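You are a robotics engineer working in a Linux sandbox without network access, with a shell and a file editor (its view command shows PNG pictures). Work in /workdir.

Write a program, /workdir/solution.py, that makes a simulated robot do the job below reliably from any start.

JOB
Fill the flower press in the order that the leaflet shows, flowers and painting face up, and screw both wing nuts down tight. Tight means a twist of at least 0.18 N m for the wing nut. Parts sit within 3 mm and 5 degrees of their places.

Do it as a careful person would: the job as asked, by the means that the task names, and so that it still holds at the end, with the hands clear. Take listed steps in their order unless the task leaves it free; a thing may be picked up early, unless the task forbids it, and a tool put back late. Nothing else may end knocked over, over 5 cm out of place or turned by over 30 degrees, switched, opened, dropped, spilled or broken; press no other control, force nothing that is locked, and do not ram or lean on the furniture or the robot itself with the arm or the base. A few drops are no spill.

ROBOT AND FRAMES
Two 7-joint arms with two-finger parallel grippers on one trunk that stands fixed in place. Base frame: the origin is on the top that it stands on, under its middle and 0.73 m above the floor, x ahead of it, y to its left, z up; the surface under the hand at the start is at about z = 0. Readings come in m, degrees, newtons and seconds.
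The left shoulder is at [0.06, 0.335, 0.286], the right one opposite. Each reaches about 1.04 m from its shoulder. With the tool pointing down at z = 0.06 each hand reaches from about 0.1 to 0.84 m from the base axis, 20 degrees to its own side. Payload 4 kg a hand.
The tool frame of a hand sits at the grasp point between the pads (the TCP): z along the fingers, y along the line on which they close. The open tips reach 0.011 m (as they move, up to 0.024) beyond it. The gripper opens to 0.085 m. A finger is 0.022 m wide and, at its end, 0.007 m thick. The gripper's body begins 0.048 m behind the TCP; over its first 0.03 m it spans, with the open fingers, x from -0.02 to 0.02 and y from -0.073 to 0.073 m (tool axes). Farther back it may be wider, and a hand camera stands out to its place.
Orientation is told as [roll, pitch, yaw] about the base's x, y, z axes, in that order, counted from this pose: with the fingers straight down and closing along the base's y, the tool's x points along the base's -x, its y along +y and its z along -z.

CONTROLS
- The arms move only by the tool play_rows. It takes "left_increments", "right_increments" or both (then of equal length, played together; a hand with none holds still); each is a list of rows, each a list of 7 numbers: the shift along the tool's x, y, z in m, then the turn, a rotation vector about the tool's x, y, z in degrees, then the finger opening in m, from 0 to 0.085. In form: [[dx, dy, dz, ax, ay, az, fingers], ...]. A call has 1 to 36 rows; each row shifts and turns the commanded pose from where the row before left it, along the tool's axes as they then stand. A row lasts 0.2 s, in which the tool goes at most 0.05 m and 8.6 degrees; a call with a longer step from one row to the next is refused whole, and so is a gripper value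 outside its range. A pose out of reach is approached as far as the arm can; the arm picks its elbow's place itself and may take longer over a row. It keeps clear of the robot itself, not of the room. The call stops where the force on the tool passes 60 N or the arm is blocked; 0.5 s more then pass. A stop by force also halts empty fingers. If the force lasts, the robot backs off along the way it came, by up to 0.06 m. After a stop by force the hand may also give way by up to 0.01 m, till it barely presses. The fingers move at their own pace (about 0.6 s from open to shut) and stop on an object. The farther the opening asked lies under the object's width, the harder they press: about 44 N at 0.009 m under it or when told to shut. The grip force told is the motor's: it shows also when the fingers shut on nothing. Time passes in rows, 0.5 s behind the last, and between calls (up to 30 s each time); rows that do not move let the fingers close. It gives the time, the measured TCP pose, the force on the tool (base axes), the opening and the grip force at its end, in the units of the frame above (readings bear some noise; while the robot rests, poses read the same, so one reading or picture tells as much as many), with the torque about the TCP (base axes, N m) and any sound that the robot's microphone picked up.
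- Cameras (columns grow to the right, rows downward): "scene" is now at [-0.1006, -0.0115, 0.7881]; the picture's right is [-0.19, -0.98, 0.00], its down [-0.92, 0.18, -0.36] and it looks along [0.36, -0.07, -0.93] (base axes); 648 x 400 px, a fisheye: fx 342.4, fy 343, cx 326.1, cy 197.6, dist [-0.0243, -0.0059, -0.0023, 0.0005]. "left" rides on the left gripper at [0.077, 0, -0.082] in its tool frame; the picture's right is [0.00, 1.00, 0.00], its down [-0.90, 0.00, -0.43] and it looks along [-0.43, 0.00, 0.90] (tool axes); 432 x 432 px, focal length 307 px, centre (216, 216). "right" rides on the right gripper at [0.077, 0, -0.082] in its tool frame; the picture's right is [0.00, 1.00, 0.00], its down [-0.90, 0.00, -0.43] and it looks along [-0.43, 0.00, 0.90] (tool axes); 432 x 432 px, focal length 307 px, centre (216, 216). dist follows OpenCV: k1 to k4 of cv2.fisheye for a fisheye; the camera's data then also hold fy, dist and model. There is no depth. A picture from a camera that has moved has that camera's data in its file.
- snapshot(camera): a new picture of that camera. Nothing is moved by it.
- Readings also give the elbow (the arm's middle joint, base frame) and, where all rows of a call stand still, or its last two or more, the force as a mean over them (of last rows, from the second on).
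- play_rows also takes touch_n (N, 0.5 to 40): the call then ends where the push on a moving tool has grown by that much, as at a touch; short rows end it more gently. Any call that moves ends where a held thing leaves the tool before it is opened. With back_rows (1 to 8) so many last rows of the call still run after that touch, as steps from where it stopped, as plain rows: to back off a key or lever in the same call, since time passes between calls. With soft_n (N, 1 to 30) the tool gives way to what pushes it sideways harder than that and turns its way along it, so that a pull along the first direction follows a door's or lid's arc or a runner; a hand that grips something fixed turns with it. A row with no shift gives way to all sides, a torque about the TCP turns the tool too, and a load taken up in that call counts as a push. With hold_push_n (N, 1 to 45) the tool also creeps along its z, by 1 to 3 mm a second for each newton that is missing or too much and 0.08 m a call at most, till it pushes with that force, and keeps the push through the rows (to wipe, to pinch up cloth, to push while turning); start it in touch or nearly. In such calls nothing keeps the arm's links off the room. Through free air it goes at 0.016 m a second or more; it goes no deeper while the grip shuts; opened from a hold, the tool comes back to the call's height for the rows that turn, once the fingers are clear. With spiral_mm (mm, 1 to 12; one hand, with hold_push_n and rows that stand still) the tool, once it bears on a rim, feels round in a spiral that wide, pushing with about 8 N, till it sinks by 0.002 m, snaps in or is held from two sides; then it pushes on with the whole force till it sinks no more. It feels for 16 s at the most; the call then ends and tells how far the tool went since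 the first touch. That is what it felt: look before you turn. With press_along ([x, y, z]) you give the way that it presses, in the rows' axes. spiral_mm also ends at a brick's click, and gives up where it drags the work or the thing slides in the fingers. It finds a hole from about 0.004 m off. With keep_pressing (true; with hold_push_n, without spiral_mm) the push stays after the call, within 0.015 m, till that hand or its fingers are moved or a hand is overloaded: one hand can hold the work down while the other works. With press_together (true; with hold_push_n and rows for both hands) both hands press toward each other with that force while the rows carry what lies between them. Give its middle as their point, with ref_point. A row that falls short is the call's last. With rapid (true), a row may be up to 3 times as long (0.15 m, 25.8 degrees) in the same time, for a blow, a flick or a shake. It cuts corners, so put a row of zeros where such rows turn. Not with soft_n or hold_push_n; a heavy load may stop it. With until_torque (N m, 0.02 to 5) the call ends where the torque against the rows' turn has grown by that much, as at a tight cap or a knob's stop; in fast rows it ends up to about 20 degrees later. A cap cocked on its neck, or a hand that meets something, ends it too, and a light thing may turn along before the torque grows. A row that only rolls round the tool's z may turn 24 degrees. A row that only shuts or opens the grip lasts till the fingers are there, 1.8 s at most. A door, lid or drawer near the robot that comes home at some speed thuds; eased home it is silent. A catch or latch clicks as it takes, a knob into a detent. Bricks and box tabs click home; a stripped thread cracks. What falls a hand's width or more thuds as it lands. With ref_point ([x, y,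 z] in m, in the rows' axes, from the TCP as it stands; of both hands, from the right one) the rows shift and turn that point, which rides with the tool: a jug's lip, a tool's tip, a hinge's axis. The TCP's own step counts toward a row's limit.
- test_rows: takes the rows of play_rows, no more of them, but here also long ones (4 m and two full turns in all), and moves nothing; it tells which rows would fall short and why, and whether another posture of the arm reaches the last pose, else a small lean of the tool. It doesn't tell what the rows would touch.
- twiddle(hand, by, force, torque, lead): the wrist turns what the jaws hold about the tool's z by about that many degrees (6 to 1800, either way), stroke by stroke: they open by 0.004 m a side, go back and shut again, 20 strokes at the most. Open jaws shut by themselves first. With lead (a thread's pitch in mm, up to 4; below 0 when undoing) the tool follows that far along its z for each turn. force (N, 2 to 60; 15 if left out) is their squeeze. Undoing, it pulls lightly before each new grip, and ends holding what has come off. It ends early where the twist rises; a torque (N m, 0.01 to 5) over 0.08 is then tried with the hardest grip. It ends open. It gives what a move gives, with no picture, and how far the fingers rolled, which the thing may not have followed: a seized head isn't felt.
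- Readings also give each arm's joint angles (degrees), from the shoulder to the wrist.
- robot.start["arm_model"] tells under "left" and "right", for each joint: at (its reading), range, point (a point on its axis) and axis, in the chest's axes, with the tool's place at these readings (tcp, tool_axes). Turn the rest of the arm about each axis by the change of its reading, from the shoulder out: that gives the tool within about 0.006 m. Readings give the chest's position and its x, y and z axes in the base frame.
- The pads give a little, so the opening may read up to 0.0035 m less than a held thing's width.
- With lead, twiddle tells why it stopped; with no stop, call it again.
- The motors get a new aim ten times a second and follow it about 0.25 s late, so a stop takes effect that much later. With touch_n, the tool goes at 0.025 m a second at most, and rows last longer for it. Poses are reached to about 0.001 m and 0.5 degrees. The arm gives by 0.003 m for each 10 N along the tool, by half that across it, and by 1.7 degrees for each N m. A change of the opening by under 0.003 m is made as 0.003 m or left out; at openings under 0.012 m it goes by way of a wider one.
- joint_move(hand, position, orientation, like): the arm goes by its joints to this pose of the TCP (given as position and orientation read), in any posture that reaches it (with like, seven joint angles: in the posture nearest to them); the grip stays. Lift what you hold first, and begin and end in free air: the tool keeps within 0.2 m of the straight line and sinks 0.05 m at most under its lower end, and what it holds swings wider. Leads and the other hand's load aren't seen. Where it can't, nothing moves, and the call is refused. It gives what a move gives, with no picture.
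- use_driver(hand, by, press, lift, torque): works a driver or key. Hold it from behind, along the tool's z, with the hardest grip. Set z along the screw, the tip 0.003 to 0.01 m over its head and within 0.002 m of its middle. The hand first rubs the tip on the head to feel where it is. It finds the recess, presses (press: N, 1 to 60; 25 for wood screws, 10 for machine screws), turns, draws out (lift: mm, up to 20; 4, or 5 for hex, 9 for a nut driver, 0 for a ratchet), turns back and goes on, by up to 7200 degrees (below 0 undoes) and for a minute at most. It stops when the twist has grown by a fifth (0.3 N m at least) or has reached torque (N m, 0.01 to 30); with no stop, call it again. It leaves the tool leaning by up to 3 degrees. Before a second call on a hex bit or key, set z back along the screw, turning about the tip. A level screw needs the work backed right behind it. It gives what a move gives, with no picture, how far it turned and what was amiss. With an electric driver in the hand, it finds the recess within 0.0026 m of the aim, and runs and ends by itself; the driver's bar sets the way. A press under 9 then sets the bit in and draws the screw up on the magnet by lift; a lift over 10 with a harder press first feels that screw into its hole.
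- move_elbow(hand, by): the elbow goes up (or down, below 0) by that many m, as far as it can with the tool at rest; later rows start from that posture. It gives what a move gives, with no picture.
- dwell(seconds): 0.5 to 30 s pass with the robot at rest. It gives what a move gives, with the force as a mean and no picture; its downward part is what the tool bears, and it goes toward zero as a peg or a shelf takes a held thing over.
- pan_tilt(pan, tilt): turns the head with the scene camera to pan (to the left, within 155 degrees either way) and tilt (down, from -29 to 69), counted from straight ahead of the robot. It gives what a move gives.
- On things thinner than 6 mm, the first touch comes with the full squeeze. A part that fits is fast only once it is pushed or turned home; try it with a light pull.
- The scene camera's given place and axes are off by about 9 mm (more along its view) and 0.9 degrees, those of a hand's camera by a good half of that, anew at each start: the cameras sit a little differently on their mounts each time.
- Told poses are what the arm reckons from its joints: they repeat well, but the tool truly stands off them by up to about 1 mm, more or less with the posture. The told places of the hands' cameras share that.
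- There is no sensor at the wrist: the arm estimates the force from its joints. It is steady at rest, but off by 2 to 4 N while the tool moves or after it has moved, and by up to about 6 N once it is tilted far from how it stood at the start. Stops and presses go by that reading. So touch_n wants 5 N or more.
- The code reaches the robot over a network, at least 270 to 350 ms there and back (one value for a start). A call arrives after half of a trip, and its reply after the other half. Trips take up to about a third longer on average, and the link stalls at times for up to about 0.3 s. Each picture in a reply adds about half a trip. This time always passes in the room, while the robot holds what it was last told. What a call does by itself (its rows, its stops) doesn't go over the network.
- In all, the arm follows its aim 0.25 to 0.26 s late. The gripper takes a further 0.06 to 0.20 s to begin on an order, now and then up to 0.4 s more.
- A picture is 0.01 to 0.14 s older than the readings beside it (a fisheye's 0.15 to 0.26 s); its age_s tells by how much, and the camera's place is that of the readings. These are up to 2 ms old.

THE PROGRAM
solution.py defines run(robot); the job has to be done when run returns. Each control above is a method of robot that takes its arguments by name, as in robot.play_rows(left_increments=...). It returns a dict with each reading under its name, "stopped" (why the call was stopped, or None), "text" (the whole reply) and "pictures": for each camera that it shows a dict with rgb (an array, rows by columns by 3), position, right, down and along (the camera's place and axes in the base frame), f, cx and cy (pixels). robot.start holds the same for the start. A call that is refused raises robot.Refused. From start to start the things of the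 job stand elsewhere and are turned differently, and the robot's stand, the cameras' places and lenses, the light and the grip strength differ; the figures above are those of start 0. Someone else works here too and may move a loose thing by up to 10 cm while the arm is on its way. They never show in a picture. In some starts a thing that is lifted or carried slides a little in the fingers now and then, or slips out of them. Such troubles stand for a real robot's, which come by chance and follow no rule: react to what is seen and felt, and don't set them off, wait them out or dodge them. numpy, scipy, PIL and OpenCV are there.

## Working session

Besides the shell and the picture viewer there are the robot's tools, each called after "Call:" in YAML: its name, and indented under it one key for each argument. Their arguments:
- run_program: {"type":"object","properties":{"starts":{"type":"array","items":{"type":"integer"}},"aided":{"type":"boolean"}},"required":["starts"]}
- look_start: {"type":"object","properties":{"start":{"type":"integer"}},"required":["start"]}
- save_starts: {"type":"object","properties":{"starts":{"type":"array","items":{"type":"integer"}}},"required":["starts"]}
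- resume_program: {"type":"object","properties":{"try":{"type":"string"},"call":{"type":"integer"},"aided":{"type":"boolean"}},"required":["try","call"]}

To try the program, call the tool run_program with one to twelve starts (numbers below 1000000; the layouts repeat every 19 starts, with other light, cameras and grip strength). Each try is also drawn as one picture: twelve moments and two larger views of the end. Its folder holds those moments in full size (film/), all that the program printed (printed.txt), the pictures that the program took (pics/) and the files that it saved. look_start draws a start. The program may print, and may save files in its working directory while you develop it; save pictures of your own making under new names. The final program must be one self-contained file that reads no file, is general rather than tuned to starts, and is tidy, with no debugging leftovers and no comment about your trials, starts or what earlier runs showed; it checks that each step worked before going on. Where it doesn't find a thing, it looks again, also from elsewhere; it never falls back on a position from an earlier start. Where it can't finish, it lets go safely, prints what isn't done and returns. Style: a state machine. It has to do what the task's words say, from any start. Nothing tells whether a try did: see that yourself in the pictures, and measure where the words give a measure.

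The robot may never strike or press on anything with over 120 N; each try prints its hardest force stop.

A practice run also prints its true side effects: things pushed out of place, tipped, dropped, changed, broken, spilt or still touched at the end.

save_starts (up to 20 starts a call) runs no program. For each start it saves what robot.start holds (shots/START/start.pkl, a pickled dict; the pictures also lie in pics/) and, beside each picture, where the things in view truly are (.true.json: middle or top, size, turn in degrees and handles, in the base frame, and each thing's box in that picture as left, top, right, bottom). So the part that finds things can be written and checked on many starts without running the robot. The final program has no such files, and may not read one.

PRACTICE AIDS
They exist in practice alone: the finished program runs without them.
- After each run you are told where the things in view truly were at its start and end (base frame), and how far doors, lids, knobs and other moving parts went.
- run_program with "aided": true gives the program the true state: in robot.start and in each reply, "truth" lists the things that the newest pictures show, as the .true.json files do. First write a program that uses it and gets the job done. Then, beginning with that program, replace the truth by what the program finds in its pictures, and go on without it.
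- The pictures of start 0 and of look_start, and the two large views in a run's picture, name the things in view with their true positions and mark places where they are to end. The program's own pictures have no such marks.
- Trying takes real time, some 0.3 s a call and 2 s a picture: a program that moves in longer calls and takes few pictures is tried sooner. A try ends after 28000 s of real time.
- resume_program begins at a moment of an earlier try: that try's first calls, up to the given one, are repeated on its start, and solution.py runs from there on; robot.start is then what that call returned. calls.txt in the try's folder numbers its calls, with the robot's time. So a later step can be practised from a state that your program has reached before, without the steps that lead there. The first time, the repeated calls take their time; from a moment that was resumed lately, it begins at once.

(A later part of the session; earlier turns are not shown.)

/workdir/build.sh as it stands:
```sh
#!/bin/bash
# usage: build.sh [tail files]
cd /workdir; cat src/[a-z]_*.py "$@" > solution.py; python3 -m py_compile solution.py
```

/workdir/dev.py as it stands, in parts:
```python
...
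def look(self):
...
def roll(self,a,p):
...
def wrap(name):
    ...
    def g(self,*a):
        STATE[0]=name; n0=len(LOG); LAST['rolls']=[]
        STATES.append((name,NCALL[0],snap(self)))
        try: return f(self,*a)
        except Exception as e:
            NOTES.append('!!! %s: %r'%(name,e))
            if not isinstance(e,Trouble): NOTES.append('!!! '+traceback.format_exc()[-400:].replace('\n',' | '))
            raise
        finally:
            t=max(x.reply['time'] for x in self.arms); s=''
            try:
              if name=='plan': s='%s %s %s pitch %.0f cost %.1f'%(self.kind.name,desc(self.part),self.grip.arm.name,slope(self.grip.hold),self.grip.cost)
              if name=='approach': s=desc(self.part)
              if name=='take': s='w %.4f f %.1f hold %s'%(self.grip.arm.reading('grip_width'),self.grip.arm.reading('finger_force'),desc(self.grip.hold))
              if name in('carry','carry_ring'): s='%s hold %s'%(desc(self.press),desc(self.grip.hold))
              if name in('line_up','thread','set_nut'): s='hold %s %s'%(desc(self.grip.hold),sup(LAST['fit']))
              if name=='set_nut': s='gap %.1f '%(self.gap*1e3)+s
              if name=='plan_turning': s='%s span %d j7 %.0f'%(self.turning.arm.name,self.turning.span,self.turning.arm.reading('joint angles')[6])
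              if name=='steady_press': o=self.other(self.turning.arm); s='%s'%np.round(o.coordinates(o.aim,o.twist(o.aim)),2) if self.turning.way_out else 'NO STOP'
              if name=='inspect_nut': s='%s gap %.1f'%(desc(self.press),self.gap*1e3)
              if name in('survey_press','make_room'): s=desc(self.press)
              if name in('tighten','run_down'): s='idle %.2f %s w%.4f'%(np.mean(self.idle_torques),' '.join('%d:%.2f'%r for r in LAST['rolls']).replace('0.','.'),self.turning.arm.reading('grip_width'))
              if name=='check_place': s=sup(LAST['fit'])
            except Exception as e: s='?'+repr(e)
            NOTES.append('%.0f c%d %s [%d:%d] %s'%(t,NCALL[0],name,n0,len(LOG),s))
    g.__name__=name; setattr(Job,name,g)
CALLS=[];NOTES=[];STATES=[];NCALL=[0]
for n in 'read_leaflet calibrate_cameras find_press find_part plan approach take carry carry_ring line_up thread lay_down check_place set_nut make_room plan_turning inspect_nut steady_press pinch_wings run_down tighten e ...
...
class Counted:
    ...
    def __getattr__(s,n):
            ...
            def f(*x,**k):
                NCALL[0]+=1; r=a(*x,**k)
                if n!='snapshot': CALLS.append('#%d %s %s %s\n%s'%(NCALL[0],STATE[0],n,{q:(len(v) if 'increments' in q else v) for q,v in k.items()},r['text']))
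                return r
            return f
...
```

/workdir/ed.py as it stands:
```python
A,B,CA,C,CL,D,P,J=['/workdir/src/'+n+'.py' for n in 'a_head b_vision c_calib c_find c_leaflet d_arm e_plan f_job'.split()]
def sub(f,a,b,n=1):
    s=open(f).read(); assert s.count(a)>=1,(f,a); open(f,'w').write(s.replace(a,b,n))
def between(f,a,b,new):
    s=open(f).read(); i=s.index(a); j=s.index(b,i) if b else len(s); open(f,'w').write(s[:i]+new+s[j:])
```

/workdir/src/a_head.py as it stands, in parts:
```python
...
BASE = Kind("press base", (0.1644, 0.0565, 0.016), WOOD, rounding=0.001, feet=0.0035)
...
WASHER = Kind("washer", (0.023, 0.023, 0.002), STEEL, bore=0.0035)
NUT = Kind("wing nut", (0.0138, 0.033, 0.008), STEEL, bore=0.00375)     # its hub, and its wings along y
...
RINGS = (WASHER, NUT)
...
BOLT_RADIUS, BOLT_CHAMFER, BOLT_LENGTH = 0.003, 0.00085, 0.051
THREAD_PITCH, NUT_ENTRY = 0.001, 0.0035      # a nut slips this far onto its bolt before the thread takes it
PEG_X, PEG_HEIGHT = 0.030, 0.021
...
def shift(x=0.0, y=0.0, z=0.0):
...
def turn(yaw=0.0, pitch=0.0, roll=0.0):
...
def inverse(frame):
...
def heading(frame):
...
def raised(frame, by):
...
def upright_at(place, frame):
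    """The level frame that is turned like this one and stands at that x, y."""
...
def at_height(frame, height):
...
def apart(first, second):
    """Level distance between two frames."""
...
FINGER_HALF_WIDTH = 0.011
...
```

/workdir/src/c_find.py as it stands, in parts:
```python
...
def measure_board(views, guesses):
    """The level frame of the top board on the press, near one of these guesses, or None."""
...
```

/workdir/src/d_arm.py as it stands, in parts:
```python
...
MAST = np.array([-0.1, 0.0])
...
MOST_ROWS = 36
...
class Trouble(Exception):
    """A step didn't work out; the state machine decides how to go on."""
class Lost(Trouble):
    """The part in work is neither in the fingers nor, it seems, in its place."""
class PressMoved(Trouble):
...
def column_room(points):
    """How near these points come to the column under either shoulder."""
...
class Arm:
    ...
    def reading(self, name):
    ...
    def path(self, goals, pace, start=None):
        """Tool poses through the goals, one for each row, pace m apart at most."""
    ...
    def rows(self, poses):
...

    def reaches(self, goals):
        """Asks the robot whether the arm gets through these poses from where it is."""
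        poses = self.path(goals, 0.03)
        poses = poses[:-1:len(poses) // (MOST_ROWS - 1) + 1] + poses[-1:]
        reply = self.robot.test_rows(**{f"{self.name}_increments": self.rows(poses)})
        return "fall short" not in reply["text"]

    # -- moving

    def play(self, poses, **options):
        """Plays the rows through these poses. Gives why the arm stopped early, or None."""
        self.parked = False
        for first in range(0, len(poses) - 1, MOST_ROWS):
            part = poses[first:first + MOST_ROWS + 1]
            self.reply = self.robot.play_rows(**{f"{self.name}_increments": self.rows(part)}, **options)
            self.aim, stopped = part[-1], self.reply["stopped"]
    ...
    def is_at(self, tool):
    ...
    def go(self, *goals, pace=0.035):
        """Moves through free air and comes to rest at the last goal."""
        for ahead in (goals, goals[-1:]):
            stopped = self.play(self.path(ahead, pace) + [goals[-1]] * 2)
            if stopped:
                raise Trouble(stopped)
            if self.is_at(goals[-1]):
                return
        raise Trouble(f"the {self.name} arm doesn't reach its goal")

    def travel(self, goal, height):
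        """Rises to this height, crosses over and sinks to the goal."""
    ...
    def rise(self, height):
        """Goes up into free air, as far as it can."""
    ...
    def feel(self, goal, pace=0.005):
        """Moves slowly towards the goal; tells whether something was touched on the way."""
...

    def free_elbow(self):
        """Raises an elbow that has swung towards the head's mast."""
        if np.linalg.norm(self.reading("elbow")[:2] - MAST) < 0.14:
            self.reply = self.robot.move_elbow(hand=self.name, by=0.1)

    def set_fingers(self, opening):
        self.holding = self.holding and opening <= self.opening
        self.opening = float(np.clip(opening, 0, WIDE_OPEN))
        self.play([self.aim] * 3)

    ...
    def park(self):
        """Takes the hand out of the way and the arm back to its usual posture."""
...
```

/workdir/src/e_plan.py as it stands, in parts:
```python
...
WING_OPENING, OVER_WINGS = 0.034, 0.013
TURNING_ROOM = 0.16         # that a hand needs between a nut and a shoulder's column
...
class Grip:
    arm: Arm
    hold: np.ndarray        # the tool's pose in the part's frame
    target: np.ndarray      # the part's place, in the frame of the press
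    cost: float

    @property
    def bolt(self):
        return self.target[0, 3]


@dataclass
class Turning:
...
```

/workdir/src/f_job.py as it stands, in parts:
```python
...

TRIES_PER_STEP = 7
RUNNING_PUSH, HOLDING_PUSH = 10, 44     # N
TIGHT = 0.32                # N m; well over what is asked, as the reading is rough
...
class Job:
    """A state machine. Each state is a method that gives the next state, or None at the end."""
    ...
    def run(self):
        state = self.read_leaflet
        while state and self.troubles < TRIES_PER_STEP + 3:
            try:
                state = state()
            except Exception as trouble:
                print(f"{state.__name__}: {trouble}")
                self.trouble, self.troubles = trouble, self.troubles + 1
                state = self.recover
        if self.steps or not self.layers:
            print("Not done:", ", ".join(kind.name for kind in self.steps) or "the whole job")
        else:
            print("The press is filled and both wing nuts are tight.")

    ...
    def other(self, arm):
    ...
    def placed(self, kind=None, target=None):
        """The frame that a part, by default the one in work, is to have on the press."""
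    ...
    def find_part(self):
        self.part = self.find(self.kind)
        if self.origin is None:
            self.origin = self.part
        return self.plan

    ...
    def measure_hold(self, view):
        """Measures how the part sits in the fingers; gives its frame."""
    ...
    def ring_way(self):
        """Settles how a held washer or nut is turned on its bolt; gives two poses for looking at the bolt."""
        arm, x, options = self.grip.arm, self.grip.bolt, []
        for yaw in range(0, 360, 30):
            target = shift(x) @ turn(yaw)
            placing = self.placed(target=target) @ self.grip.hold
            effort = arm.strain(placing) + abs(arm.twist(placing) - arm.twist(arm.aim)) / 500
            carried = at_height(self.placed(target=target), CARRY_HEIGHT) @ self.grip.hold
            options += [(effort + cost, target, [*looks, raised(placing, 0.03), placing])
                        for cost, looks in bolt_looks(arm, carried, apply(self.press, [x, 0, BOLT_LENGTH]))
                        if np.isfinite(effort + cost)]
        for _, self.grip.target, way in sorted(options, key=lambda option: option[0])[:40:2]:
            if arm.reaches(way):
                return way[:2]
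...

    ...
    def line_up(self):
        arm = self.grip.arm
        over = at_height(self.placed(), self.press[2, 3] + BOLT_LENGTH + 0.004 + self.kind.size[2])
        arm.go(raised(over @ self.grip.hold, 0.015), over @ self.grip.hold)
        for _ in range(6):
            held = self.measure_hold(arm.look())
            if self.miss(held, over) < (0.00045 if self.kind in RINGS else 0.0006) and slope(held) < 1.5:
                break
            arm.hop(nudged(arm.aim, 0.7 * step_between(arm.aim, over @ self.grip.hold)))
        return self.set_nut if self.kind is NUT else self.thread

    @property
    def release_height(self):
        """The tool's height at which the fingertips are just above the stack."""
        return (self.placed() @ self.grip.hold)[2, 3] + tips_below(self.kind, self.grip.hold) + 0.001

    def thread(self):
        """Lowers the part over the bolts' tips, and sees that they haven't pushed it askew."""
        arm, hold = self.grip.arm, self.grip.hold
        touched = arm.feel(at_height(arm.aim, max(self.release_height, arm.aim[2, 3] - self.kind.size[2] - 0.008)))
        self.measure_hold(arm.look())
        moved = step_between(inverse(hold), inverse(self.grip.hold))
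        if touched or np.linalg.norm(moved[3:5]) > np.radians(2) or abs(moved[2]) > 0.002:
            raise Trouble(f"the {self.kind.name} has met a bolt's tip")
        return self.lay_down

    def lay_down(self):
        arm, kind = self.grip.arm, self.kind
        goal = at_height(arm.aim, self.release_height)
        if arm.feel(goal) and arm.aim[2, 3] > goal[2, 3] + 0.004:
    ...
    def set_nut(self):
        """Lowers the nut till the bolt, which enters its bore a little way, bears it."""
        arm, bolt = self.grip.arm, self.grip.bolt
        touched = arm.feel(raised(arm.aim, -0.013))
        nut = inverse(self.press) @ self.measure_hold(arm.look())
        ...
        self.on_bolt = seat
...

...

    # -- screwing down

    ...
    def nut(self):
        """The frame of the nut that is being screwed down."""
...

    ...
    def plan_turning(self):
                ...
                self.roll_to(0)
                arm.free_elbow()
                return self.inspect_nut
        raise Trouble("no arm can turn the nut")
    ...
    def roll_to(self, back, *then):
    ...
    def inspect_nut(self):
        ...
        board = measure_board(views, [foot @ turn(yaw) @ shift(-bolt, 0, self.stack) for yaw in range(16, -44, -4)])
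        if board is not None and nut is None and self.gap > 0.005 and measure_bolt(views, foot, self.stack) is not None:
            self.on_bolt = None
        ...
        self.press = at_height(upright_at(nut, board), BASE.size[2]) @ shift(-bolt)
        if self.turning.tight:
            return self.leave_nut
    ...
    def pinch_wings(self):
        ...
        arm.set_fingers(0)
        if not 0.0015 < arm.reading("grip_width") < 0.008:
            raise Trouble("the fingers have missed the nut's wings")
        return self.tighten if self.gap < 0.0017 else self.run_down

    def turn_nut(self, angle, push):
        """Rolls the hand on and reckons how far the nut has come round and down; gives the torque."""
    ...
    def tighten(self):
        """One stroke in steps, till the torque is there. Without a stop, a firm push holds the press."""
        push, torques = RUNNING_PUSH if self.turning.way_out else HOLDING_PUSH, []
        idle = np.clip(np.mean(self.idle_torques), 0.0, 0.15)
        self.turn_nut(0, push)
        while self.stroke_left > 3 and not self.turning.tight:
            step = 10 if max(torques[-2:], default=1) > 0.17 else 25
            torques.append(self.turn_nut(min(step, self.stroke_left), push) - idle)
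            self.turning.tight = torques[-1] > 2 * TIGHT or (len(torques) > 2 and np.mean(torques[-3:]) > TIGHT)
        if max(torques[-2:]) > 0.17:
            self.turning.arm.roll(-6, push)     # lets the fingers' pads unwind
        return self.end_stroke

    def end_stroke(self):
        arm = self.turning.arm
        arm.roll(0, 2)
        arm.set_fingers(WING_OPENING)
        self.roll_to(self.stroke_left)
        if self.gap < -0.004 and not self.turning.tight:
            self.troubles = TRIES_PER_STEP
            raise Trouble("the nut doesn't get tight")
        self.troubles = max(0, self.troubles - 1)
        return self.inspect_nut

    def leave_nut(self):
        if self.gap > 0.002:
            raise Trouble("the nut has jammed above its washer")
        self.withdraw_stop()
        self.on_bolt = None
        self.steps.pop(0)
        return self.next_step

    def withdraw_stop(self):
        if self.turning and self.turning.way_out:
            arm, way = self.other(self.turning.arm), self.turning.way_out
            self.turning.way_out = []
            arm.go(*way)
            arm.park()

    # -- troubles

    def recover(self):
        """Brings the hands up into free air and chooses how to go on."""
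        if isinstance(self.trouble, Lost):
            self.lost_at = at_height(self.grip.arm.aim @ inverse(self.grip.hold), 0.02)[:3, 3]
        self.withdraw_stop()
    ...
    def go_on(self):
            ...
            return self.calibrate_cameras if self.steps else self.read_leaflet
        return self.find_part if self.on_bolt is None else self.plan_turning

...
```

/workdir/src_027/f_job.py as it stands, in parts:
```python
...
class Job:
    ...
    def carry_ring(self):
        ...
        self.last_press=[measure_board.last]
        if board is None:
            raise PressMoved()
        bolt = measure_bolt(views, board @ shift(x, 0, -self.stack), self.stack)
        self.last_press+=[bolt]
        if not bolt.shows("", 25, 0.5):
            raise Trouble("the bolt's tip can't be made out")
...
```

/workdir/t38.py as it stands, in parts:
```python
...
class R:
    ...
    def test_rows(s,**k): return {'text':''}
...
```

View /workdir/v/m.png

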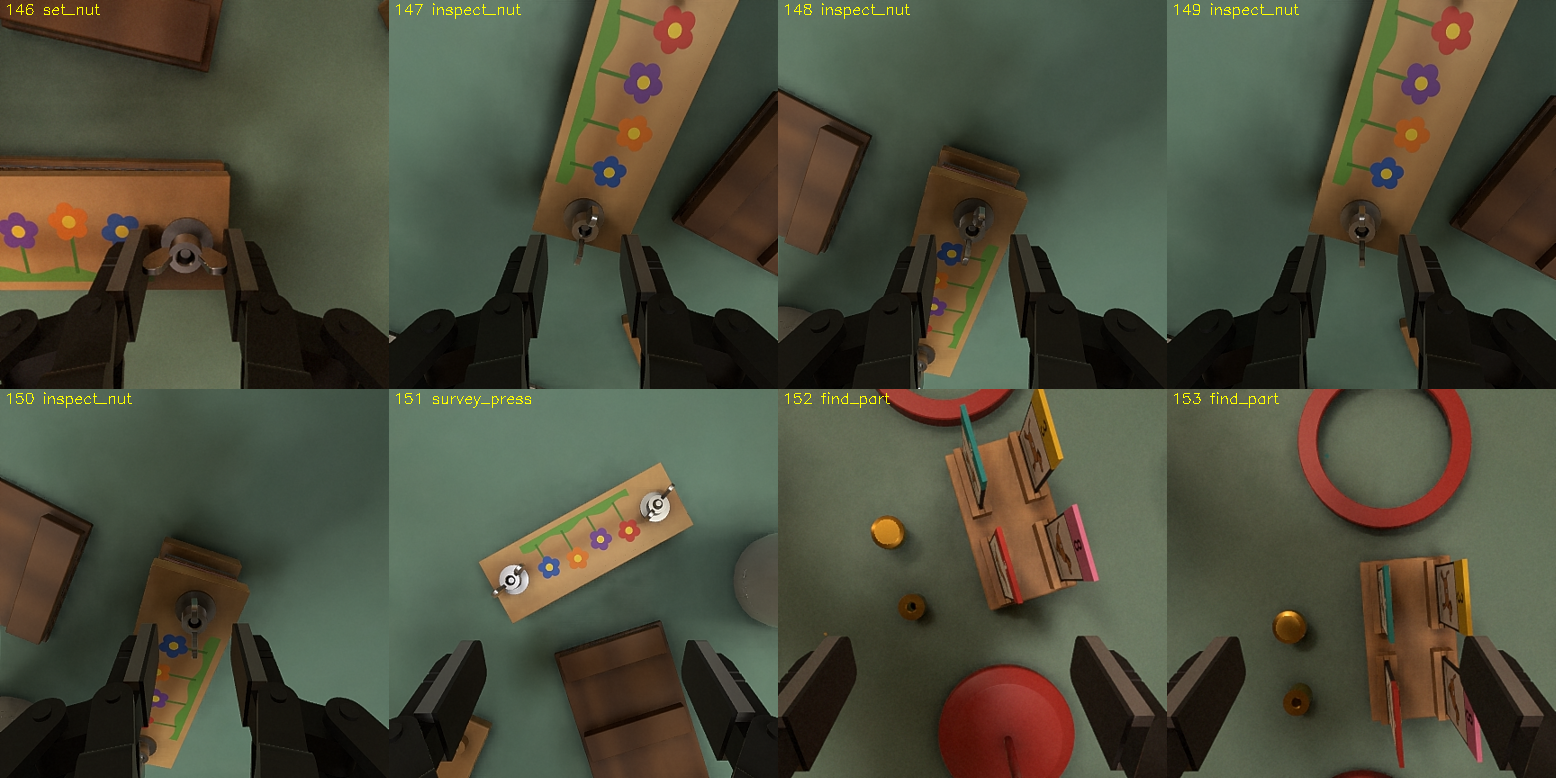

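```bash
cd /workdir && grep -h "approached as far\|fall short" runs/041_start6/replies.txt runs/041_start16/replies.txt runs/041_start3/replies.txt | grep approached | cut -c1-200; n=$(grep -B1 -A1 '!!! carry:' runs/041_start16/notes.txt | tail -1 | awk '{print substr($2,2)}'); ./rp.sh 041_start16 3 $n | cut -c1-300; python - <<'P'
from ed import *
between(D,'    def reaches(self, goals):','    # -- moving','''    def reaches(self, goals):
        """Asks the robot whether the arm gets through these poses from where it is."""
        for _ in range(2):
            poses = self.path(goals, 0.03)
            poses = poses[:-1:len(poses) // (MOST_ROWS - 1) + 1] + poses[-1:]
            text = self.robot.test_rows(**{f"{self.name}_increments": self.rows(poses)})["text"]
            if "robot's body" not in text or not self.raise_elbow():
                break
        return "fall short" not in text

''')
between(D,'    def free_elbow(self):','    def set_fingers','''    def raise_elbow(self):
        """Raises an elbow that has swung aside, as it does when the hand rolls; tells whether it had."""
        swung = abs(self.reading("joint angles")[2]) > 20
        if swung:
            self.reply = self.robot.move_elbow(hand=self.name, by=0.1)
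        return swung

''')
sub(D,'''            if self.is_at(goals[-1]):
                return
''','''            if self.is_at(goals[-1]):
                return
            if "robot's body" in self.reply["text"]:
                self.raise_elbow()
''')
sub(D,'for ahead in (goals, goals[-1:]):','for ahead in (goals, goals[-1:], goals[-1:]):')
sub(J,'''                arm.free_elbow()
''','''                if np.linalg.norm(arm.reading("elbow")[:2] - MAST) < 0.14:
                    arm.raise_elbow()
''')
between(J,'        state = self.read_leaflet','        if self.steps or not self.layers','''        state = self.read_leaflet
        for _ in range(MOST_STATES):
            try:
                state = state()
            except Exception as trouble:
                print(f"{state.__name__}: {trouble}")
                self.trouble, self.troubles = trouble, self.troubles + 1
                state = self.recover
            if state is None or self.troubles >= TRIES_PER_STEP + 3:
                break
''')
sub(J,'TRIES_PER_STEP = 7','TRIES_PER_STEP, MOST_STATES = 7, 600')
sub(J,'''        if self.origin is None:
            self.origin = self.part
''','''        if self.lost_at is not None and self.kind in RINGS and apart(self.part, self.placed()) < 0.004:
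            return self.note_placed if self.kind is WASHER else self.note_seated
        if self.origin is None:
            self.origin = self.part
''')
between(J,'        arm, bolt = self.grip.arm, self.grip.bolt\n        touched','    # -- screwing down','''        arm = self.grip.arm
        touched = arm.feel(raised(arm.aim, -0.013))
        self.part = self.measure_hold(arm.look())
        if self.part[2, 3] > self.press[2, 3] + NUT_SEAT + 0.002:
            raise Trouble("the nut doesn't go onto the bolt")
        if not touched and measure_board([arm.view], [raised(self.press, self.stack)]) is None:
            raise PressMoved()
        return self.make_room

    def make_room(self):
        """Slides the press lengthwise by the nut, if a column is too near for turning it, and lets go."""
        arm, start = self.grip.arm, self.grip.arm.aim
        shifts = [shift(*-np.sign(self.grip.bolt) * by * self.press[:3, 0]) for by in np.arange(0, 0.041, 0.005)]
        if column_room(self.part[:3, 3]) < TURNING_ROOM - 0.005:
            best = max(shifts, key=lambda move: min(TURNING_ROOM, column_room((move @ self.part)[:3, 3])))
            arm.feel(best @ start)
            self.press = shift(*(arm.aim - start)[:2, 3]) @ self.press
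        arm.set_fingers(NUT.size[1] + 0.014)
        arm.rise(arm.aim[2, 3] + 0.04)
        return self.note_seated

    def note_seated(self):
        self.bare[NUT].remove(self.grip.bolt)
        self.on_bolt = shift(self.grip.bolt, 0, NUT_SEAT) @ turn(heading(self.part) - heading(self.press))
        self.turning = None
        return self.plan_turning

''')
sub(A,'THREAD_PITCH, NUT_ENTRY = 0.001, 0.0035      # a nut slips this far onto its bolt before the thread takes it',
 'THREAD_PITCH = 0.001\nNUT_SEAT = 0.0555           # the height of a nut\'s hub over the base when the thread takes it')
s=open(J).read(); i=s.index('    # -- screwing down'); j=s.index('    # -- troubles')
s=s[:i]+s[i:j].replace('self.grip.bolt','self.bolt')+s[j:]; open(J,'w').write(s)
sub(J,'''    @property
    def gap(self):''','''    @property
    def bolt(self):
        return self.on_bolt[0, 3]

    @property
    def gap(self):''')
between(J,'        if board is not None and nut is None and self.gap','        if self.turning.tight:','''        if board is None:
            raise PressMoved()
        self.on_bolt = self.on_bolt @ turn(heading(self.press) - heading(board))
        self.press = at_height(board if nut is None else upright_at(nut, board) @ shift(-bolt), BASE.size[2])
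''')
sub(J,'''        if not 0.0015 < arm.reading("grip_width") < 0.008:
            raise Trouble("the fingers have missed the nut's wings")
        return self.tighten if self.gap < 0.0017''','''        if arm.reading("grip_width") < 0.001 and self.gap > 0.005:
            self.bare[NUT].append(self.bolt)
            self.on_bolt = None
            raise Lost("the nut has come off its bolt")
        if not 0.001 <= arm.reading("grip_width") < 0.008:
            raise Trouble("the fingers have missed the nut's wings")
        return self.tighten if self.gap < 0.0014''')
between(J,'        push, torques = RUNNING_PUSH if','    # -- troubles','''        push, torques = RUNNING_PUSH if self.turning.way_out else HOLDING_PUSH, []
        idle = np.clip(np.mean(self.idle_torques), 0.0, 0.15)
        self.turn_nut(0, push)
        for _ in range(20):
            left = self.stroke_left
            torques.append(self.turn_nut(min(10 if max(torques[-2:], default=1) > 0.17 else 20, left), push) - idle)
            self.turning.tight = self.gap < 0.001 and (torques[-1] > 2 * TIGHT or sum(torques[-3:]) > 3 * TIGHT)
            if self.turning.tight or not 3 < self.stroke_left < left - 3:
                break
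        if max(torques[-2:]) > 0.17:
            self.turning.arm.roll(-6, push)     # lets the fingers' pads unwind
        return self.end_stroke

    def end_stroke(self):
        """Lets go of the nut. Where the arm got no farther, later strokes are to end there."""
        arm, turning, left = self.turning.arm, self.turning, self.stroke_left
        arm.roll(0, 2)
        pried = np.clip((arm.reading("grip_width") - 0.003) / (2 * FINGER_HALF_WIDTH), 0, 1)
        self.on_bolt = self.on_bolt @ turn(np.degrees(np.arcsin(pried)))
        arm.set_fingers(WING_OPENING)
        self.roll_to(left)
        if turning.tight:
            return self.inspect_nut
        if self.gap < -0.004:
            self.troubles = TRIES_PER_STEP
            raise Trouble("the nut doesn't get tight")
        if left > 10:
            turning.end, turning.span = turning.end + left, turning.span - left
        if turning.span < 120:
            raise Trouble("the strokes have become too short")
        self.troubles = max(0, self.troubles - 1)
        return self.inspect_nut

    def leave_nut(self):
        self.withdraw_stop()
        self.on_bolt, self.turning = None, None
        self.steps.pop(0)
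        return self.next_step

    def withdraw_stop(self):
        if self.turning and self.turning.way_out:
            arm, way = self.other(self.turning.arm), self.turning.way_out
            self.turning.way_out = []
            arm.play(arm.path(way, 0.035))
            arm.park()

''')
sub(J,'''        return self.find_part if self.on_bolt is None else self.plan_turning''','''        if self.on_bolt is None:
            return self.find_part
        return self.leave_nut if self.turning and self.turning.tight else self.plan_turning''')
sub(J,'''            self.lost_at = at_height(self.grip.arm.aim @ inverse(self.grip.hold), 0.02)[:3, 3]''','''            arm = self.turning.arm if self.turning else self.grip.arm
            self.lost_at = at_height(arm.aim @ inverse(self.grip.hold), 0.02)[:3, 3]''')
s=open('dev.py').read()
s=s.replace("NCALL[0]+=1; r=a(*x,**k)","NCALL[0]+=1\n                if NCALL[0]>1500 or time.time()-T00>1200: raise SystemExit\n                r=a(*x,**k)").replace("CALLS=[];","T00=time.time();CALLS=[];").replace("if name=='set_nut': s='gap %.1f '%(self.gap*1e3)+s","if name=='set_nut': s='dz %.1f '%((self.part[2,3]-self.press[2,3]-NUT_SEAT)*1e3)+s")
open('dev.py','w').write(s)
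P
cat > x11.py <<'P'

_leave=Job.leave_nut
DONE=[]
def leave_nut(self):
    DONE.append(self.on_bolt); r=_leave(self)
    if len(DONE) in (2,3):
        self.on_bolt=DONE[len(DONE)-2]; self.steps=[NUT]; self.troubles=0; NOTES.append('!!! RECHECK'); return self.plan_turning
    return r
Job.leave_nut=leave_nut
P
./build.sh dev.py x11.py && python -c "import solution"; python - <<'P'
import time; print(time.time())
P
```

```text
left hand out of reach, approached as far as the arm can: row 29 (row 29: joint 4 at its end (1 is at the shoulder); short by 0.006 m and 1.0 degrees)
left hand out of reach, approached as far as the arm can: row 4 (row 4: joint 4 at its end (1 is at the shoulder); short by 0.01 m and 0.0 degrees)
right hand out of reach, approached as far as the arm can: row 1 (row 1: the arm would meet the other arm; short by 0.004 m and 1.0 degrees)
right hand out of reach, approached as far as the arm can: row 1 (row 1: the arm would meet the other arm; short by 0.022 m and 0.0 degrees)
right hand out of reach, approached as far as the arm can: row 1
right hand out of reach, approached as far as the arm can: row 2 (row 2: the arm would meet the robot's body; short by 0.0 m and 11.0 degrees)
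right hand out of reach, approached as far as the arm can: row 2 (row 2: the arm would meet the robot's body; short by 0.0 m and 11.0 degrees)
right hand out of reach, approached as far as the arm can: row 1
#274 carry play_rows {'right_increments': 16}  [0.2001, 0.1473, 0.1526]  [0.3, 8.1, -157.1]  [0.1, -0.4, 0.1]  0.0559  18.9  [105.9, 36.5, 44.6, 96.2, -23.8, 52.6, -31.8]
#276 carry play_rows {'right_increments': 7}  [0.1827, 0.3052, 0.125]  [0.3, 7.5, -156.2]  [1.4, -7.6, -0.5]  0.0564  18.9  [98.6, 55.9, 40.2, 59.7, -28.2, 69.2, -41.2]
#277 carry play_rows {'right_increments': 3}  [0.1828, 0.3052, 0.125]  [0.4, 7.5, -156.2]  [1.4, -7.9, 0.0]  0.0564  19.1  [98.6, 55.9, 40.2, 59.7, -28.2, 69.2, -41.3] right hand out of reach, approached as far as the arm can: row 1 (row 1: the arm would meet the other arm; short by 0.004 m and 1.0 
1798384703.4131494
```

```bash
cd /workdir; ls; wc -l src/*.py; ls runs 2>/dev/null | tail -20
```

```text
__pycache__
ba0.py
build.sh
cal0.pkl
col0.py
crop.py
dev.py
dv.py
e1.py
e2.py
ed.py
explib.py
geo0.py
lf.py
lf2.py
lg.py
mont.py
mounts.pkl
nn.sh
nt.sh
pb.py
pics
rj.py
rp.sh
rs.py
rs_tail.py
runs
sc.py
shots
solution.py
src
src_027
src_033
start0
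t1.py
t10.py
t11.py
t12.py
t13.py
t14.py
t15.py
t16.py
t17.py
t18.py
t19.py
t2.py
t20.py
t21.py
t22.py
t3.py
t30.py
t31.py
t32.py
t33.py
t34.py
t35.py
t36.py
t37.pkl
t37.py
t38.py
t4.py
t5.py
t6.py
t7.py
t8.py
t9.py
tt.py
v
vis0.py
x1.py
x10.py
x11.py
x2.py
x3.py
x4.py
x5.py
x6.py
x6h.py
x7.py
x8.py
x9.py
  201 src/a_head.py
  303 src/b_vision.py
   65 src/c_calib.py
  257 src/c_find.py
   49 src/c_leaflet.py
  244 src/d_arm.py
  167 src/e_plan.py
  710 src/f_job.py
 1996 total
032_start10
032_start6
033_start1
033_start10
033_start6
034_start6
035_start6
036_start6
037_start6
038_start6
039_start6
040_start1
040_start10
040_start6
041_start0
041_start1
041_start10
041_start16
041_start3
041_start6
```

```bash
cd /workdir; cat dev.py x11.py build.sh nt.sh nn.sh rp.sh rs.py ed.py
```

```text
# ---- development tail
import pickle,time,traceback
np.set_printoptions(precision=2,suppress=True,linewidth=200)
LOG=[]; STATE=['']; LAST={}
def desc(f): return 'None' if f is None else '%s y%.1f s%.1f'%(np.round(f[:3,3]*1e3,1),heading(f),slope(f))
def sup(f): return ' '.join('%s%d/%.2f'%(l,*f.support(l)) for l in sorted({str(x) for m in f.matches for x in m.outline.label}))
_look=Arm.look
def look(self):
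    v=_look(self); LOG.append((STATE[0],self.name,dict(rgb=v.image.astype(np.uint8),right=v.told[:3,0],down=v.told[:3,1],along=v.told[:3,2],position=v.told[:3,3],f=v.told_focal[0],cx=v.centre[0],cy=v.centre[1]),self.reading('grip_width'),self.mount.copy(),self.table,snap(JOB[0]))); return v
Arm.look=look
_roll=Arm.roll
def roll(self,a,p):
    t=_roll(self,a,p); LAST.setdefault('rolls',[]).append((round(a),t)); return t
Arm.roll=roll
_fo=fit_outline
def fit_outline(*a,**k):
    LAST['fit']=f=_fo(*a,**k); return f
JOB=[None]
def snap(j):
    g=j.grip; t=j.turning
    return dict(leaflet=j.leaflet,press=j.press,stack=j.stack,layers=[k.name for k in j.layers],steps=[k.name for k in j.steps],part=j.part,grip=g and (g.arm.name,g.hold.copy(),g.target),places={k.name:v for k,v in j.places.items()},
      arms=[(a.mount,a.table,a.opening,a.holding,a.parked,a.aim) for a in j.arms],turning=t and (t.arm.name,t.end,t.span,t.stroke,t.way_out,t.tight),extra={k:(copy.deepcopy(v) if k!='bare' else {q.name:list(w) for q,w in v.items()}) for k,v in vars(j).items() if k in EXTRA},trouble=type(j.trouble).__name__)
EXTRA=('bare','troubles','on_bolt','strokes','idle_torques','origin','lost_at','failed_takes')
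def wrap(name):
    f=getattr(Job,name)
    def g(self,*a):
        STATE[0]=name; n0=len(LOG); LAST['rolls']=[]
        STATES.append((name,NCALL[0],snap(self)))
        try: return f(self,*a)
        except Exception as e:
            NOTES.append('!!! %s: %r'%(name,e))
            if not isinstance(e,Trouble): NOTES.append('!!! '+traceback.format_exc()[-400:].replace('\n',' | '))
            raise
        finally:
            t=max(x.reply['time'] for x in self.arms); s=''
            try:
              if name=='plan': s='%s %s %s pitch %.0f cost %.1f'%(self.kind.name,desc(self.part),self.grip.arm.name,slope(self.grip.hold),self.grip.cost)
              if name=='approach': s=desc(self.part)
              if name=='take': s='w %.4f f %.1f hold %s'%(self.grip.arm.reading('grip_width'),self.grip.arm.reading('finger_force'),desc(self.grip.hold))
              if name in('carry','carry_ring'): s='%s hold %s'%(desc(self.press),desc(self.grip.hold))
              if name in('line_up','thread','set_nut'): s='hold %s %s'%(desc(self.grip.hold),sup(LAST['fit']))
              if name=='set_nut': s='dz %.1f '%((self.part[2,3]-self.press[2,3]-NUT_SEAT)*1e3)+s
              if name=='plan_turning': s='%s span %d j7 %.0f'%(self.turning.arm.name,self.turning.span,self.turning.arm.reading('joint angles')[6])
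              if name=='steady_press': o=self.other(self.turning.arm); s='%s'%np.round(o.coordinates(o.aim,o.twist(o.aim)),2) if self.turning.way_out else 'NO STOP'
              if name=='inspect_nut': s='%s gap %.1f'%(desc(self.press),self.gap*1e3)
              if name in('survey_press','make_room'): s=desc(self.press)
              if name in('tighten','run_down'): s='idle %.2f %s w%.4f'%(np.mean(self.idle_torques),' '.join('%d:%.2f'%r for r in LAST['rolls']).replace('0.','.'),self.turning.arm.reading('grip_width'))
              if name=='check_place': s=sup(LAST['fit'])
            except Exception as e: s='?'+repr(e)
            NOTES.append('%.0f c%d %s [%d:%d] %s'%(t,NCALL[0],name,n0,len(LOG),s))
    g.__name__=name; setattr(Job,name,g)
T00=time.time();CALLS=[];NOTES=[];STATES=[];NCALL=[0]
for n in 'read_leaflet calibrate_cameras find_press find_part plan approach take carry carry_ring line_up thread lay_down check_place set_nut make_room plan_turning inspect_nut steady_press pinch_wings run_down tighten end_stroke leave_nut survey_press put_back go_on recover finish'.split():
    if hasattr(Job,n): wrap(n)
class Counted:
    def __init__(s,r): s.r=r
    def __getattr__(s,n):
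        a=getattr(s.r,n)
        if callable(a) and n!='Refused':
            def f(*x,**k):
                NCALL[0]+=1
                if NCALL[0]>1500 or time.time()-T00>1200: raise SystemExit
                r=a(*x,**k)
                if n!='snapshot': CALLS.append('#%d %s %s %s\n%s'%(NCALL[0],STATE[0],n,{q:(len(v) if 'increments' in q else v) for q,v in k.items()},r['text']))
                return r
            return f
        return a
RESUME=None
def restore(j,name,e):
    K={k.name:k for k in (*SHEETS,TOP,BASE,BLOCK,*RINGS)}
    j.leaflet,j.press,j.part=e['leaflet'],e['press'],e['part']; j.layers=[K[n] for n in e['layers']]
    j.steps=[K[n] for n in e['steps']]; j.places={K[n]:v for n,v in e['places'].items()}
    for a,s in zip(j.arms,e['arms']):
        a.mount,a.table,a.opening,a.holding,a.parked,_=s; a.look()
    if e['grip']: j.grip=Grip(j.arms[e['grip'][0]=='right'],e['grip'][1],e['grip'][2],0)
    for k,v in e['extra'].items(): setattr(j,k,{K[n]:w for n,w in v.items()} if k=='bare' else v)
    if e.get('turning') and 'trouble' in e: j.turning=Turning(j.arms[e['turning'][0]=='right'],*e['turning'][1:])
    j.trouble={'Lost':Lost(),'Slipped':Lost(),'PressMoved':PressMoved()}.get(e.get('trouble'),Trouble())
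    j.read_leaflet=getattr(j,name)
def before(j): pass
def after(j): pass
def run(robot):
    c=Counted(robot)
    if RESUME:
        NCALL[0]=RESUME[1]; c.start=c.dwell(seconds=.5)
    JOB[0]=j=Job(c)
    if RESUME: restore(j,RESUME[0],RESUME[2])
    try: before(j); j.run(); after(j)
    finally:
        pickle.dump((LOG,STATES),open('log.pkl','wb')); open('replies.txt','w').write('\n'.join(CALLS)); open('notes.txt','w').write('\n'.join(NOTES)+'\n')

_leave=Job.leave_nut
DONE=[]
def leave_nut(self):
    DONE.append(self.on_bolt); r=_leave(self)
    if len(DONE) in (2,3):
        self.on_bolt=DONE[len(DONE)-2]; self.steps=[NUT]; self.troubles=0; NOTES.append('!!! RECHECK'); return self.plan_turning
    return r
Job.leave_nut=leave_nut
#!/bin/bash
# usage: build.sh [tail files]
cd /workdir; cat src/[a-z]_*.py "$@" > solution.py; python3 -m py_compile solution.py
#!/bin/bash
# compact notes
grep -v "${2:-find_part\|approach\|lay_down}" /workdir/runs/$1/notes.txt | sed 's/bolt/b/g; s/side/s/g; s/end/e/g' | cut -c1-${3:-150}
#!/bin/bash
# nut notes, leaving out uneventful strokes
grep "set_nut\|make_room\|plan_turning\|inspect_nut\|tighten\|!!!\|steady" runs/$1/notes.txt | sed 's/inspect_nut/I/; s/ s0.0//; s/nut bore/b/; s/Trouble//' | awk '{ if ($3=="I") { for(i=1;i<=NF;i++) if ($i ~ /^y/) y=substr($i,2)+0; d=y-py; if(d<0)d=-d; py=y; if (d<1.5 && (last=="I"||last=="tighten")) next }; if ($3=="tighten" && $0 !~ /-6:/) {last=$3; next}; last=$3; print }' | cut -c1-${2:-140}
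#!/bin/bash
# rp.sh RUN N : last N calls in short
python - "$@" <<'P'
import sys,re
t=open('runs/%s/replies.txt'%sys.argv[1]).read(); n=int(sys.argv[2]); end=int(sys.argv[3]) if len(sys.argv)>3 else 10**9
cs=[c for c in re.split(r'\n(?=#\d)',t) if int(c.split()[0][1:])<=end][-n:]
for c in cs:
    L=c.split('\n'); h=L[0]; side='left' if 'left' in h else 'right'
    keep=[l.split(':',1)[1] for l in L[1:] if re.match(side+r'_(position|orientation|joint|force|grip_width|finger)',l)]
    rest=[l[:260] for l in L[1:] if not re.match(r'(left|right)_|chest|head|time|(left|right) joints allow',l)]
    print(h[:110],*keep,*rest)
P
# usage: rs.py RUN CALL STATE [tails]  -> builds solution.py that resumes there
import sys,pickle,os,base64
L,S=pickle.load(open(f'runs/{sys.argv[1]}/log.pkl','rb'))
st=[s for s in S if s[1]==int(sys.argv[2])]
pick=[s for s in st if s[0]==sys.argv[3]] or st
s=(sys.argv[3],)+pick[-1][1:]
open('rs_tail.py','w').write('\nimport base64\nRESUME=pickle.loads(base64.b64decode(%r))\n'%base64.b64encode(pickle.dumps(s)))
os.system('./build.sh dev.py rs_tail.py '+' '.join(sys.argv[4:]))
print([x[0] for x in st])
A,B,CA,C,CL,D,P,J=['/workdir/src/'+n+'.py' for n in 'a_head b_vision c_calib c_find c_leaflet d_arm e_plan f_job'.split()]
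def sub(f,a,b,n=1):
    s=open(f).read(); assert s.count(a)>=1,(f,a); open(f,'w').write(s.replace(a,b,n))
def between(f,a,b,new):
    s=open(f).read(); i=s.index(a); j=s.index(b,i) if b else len(s); open(f,'w').write(s[:i]+new+s[j:])
```

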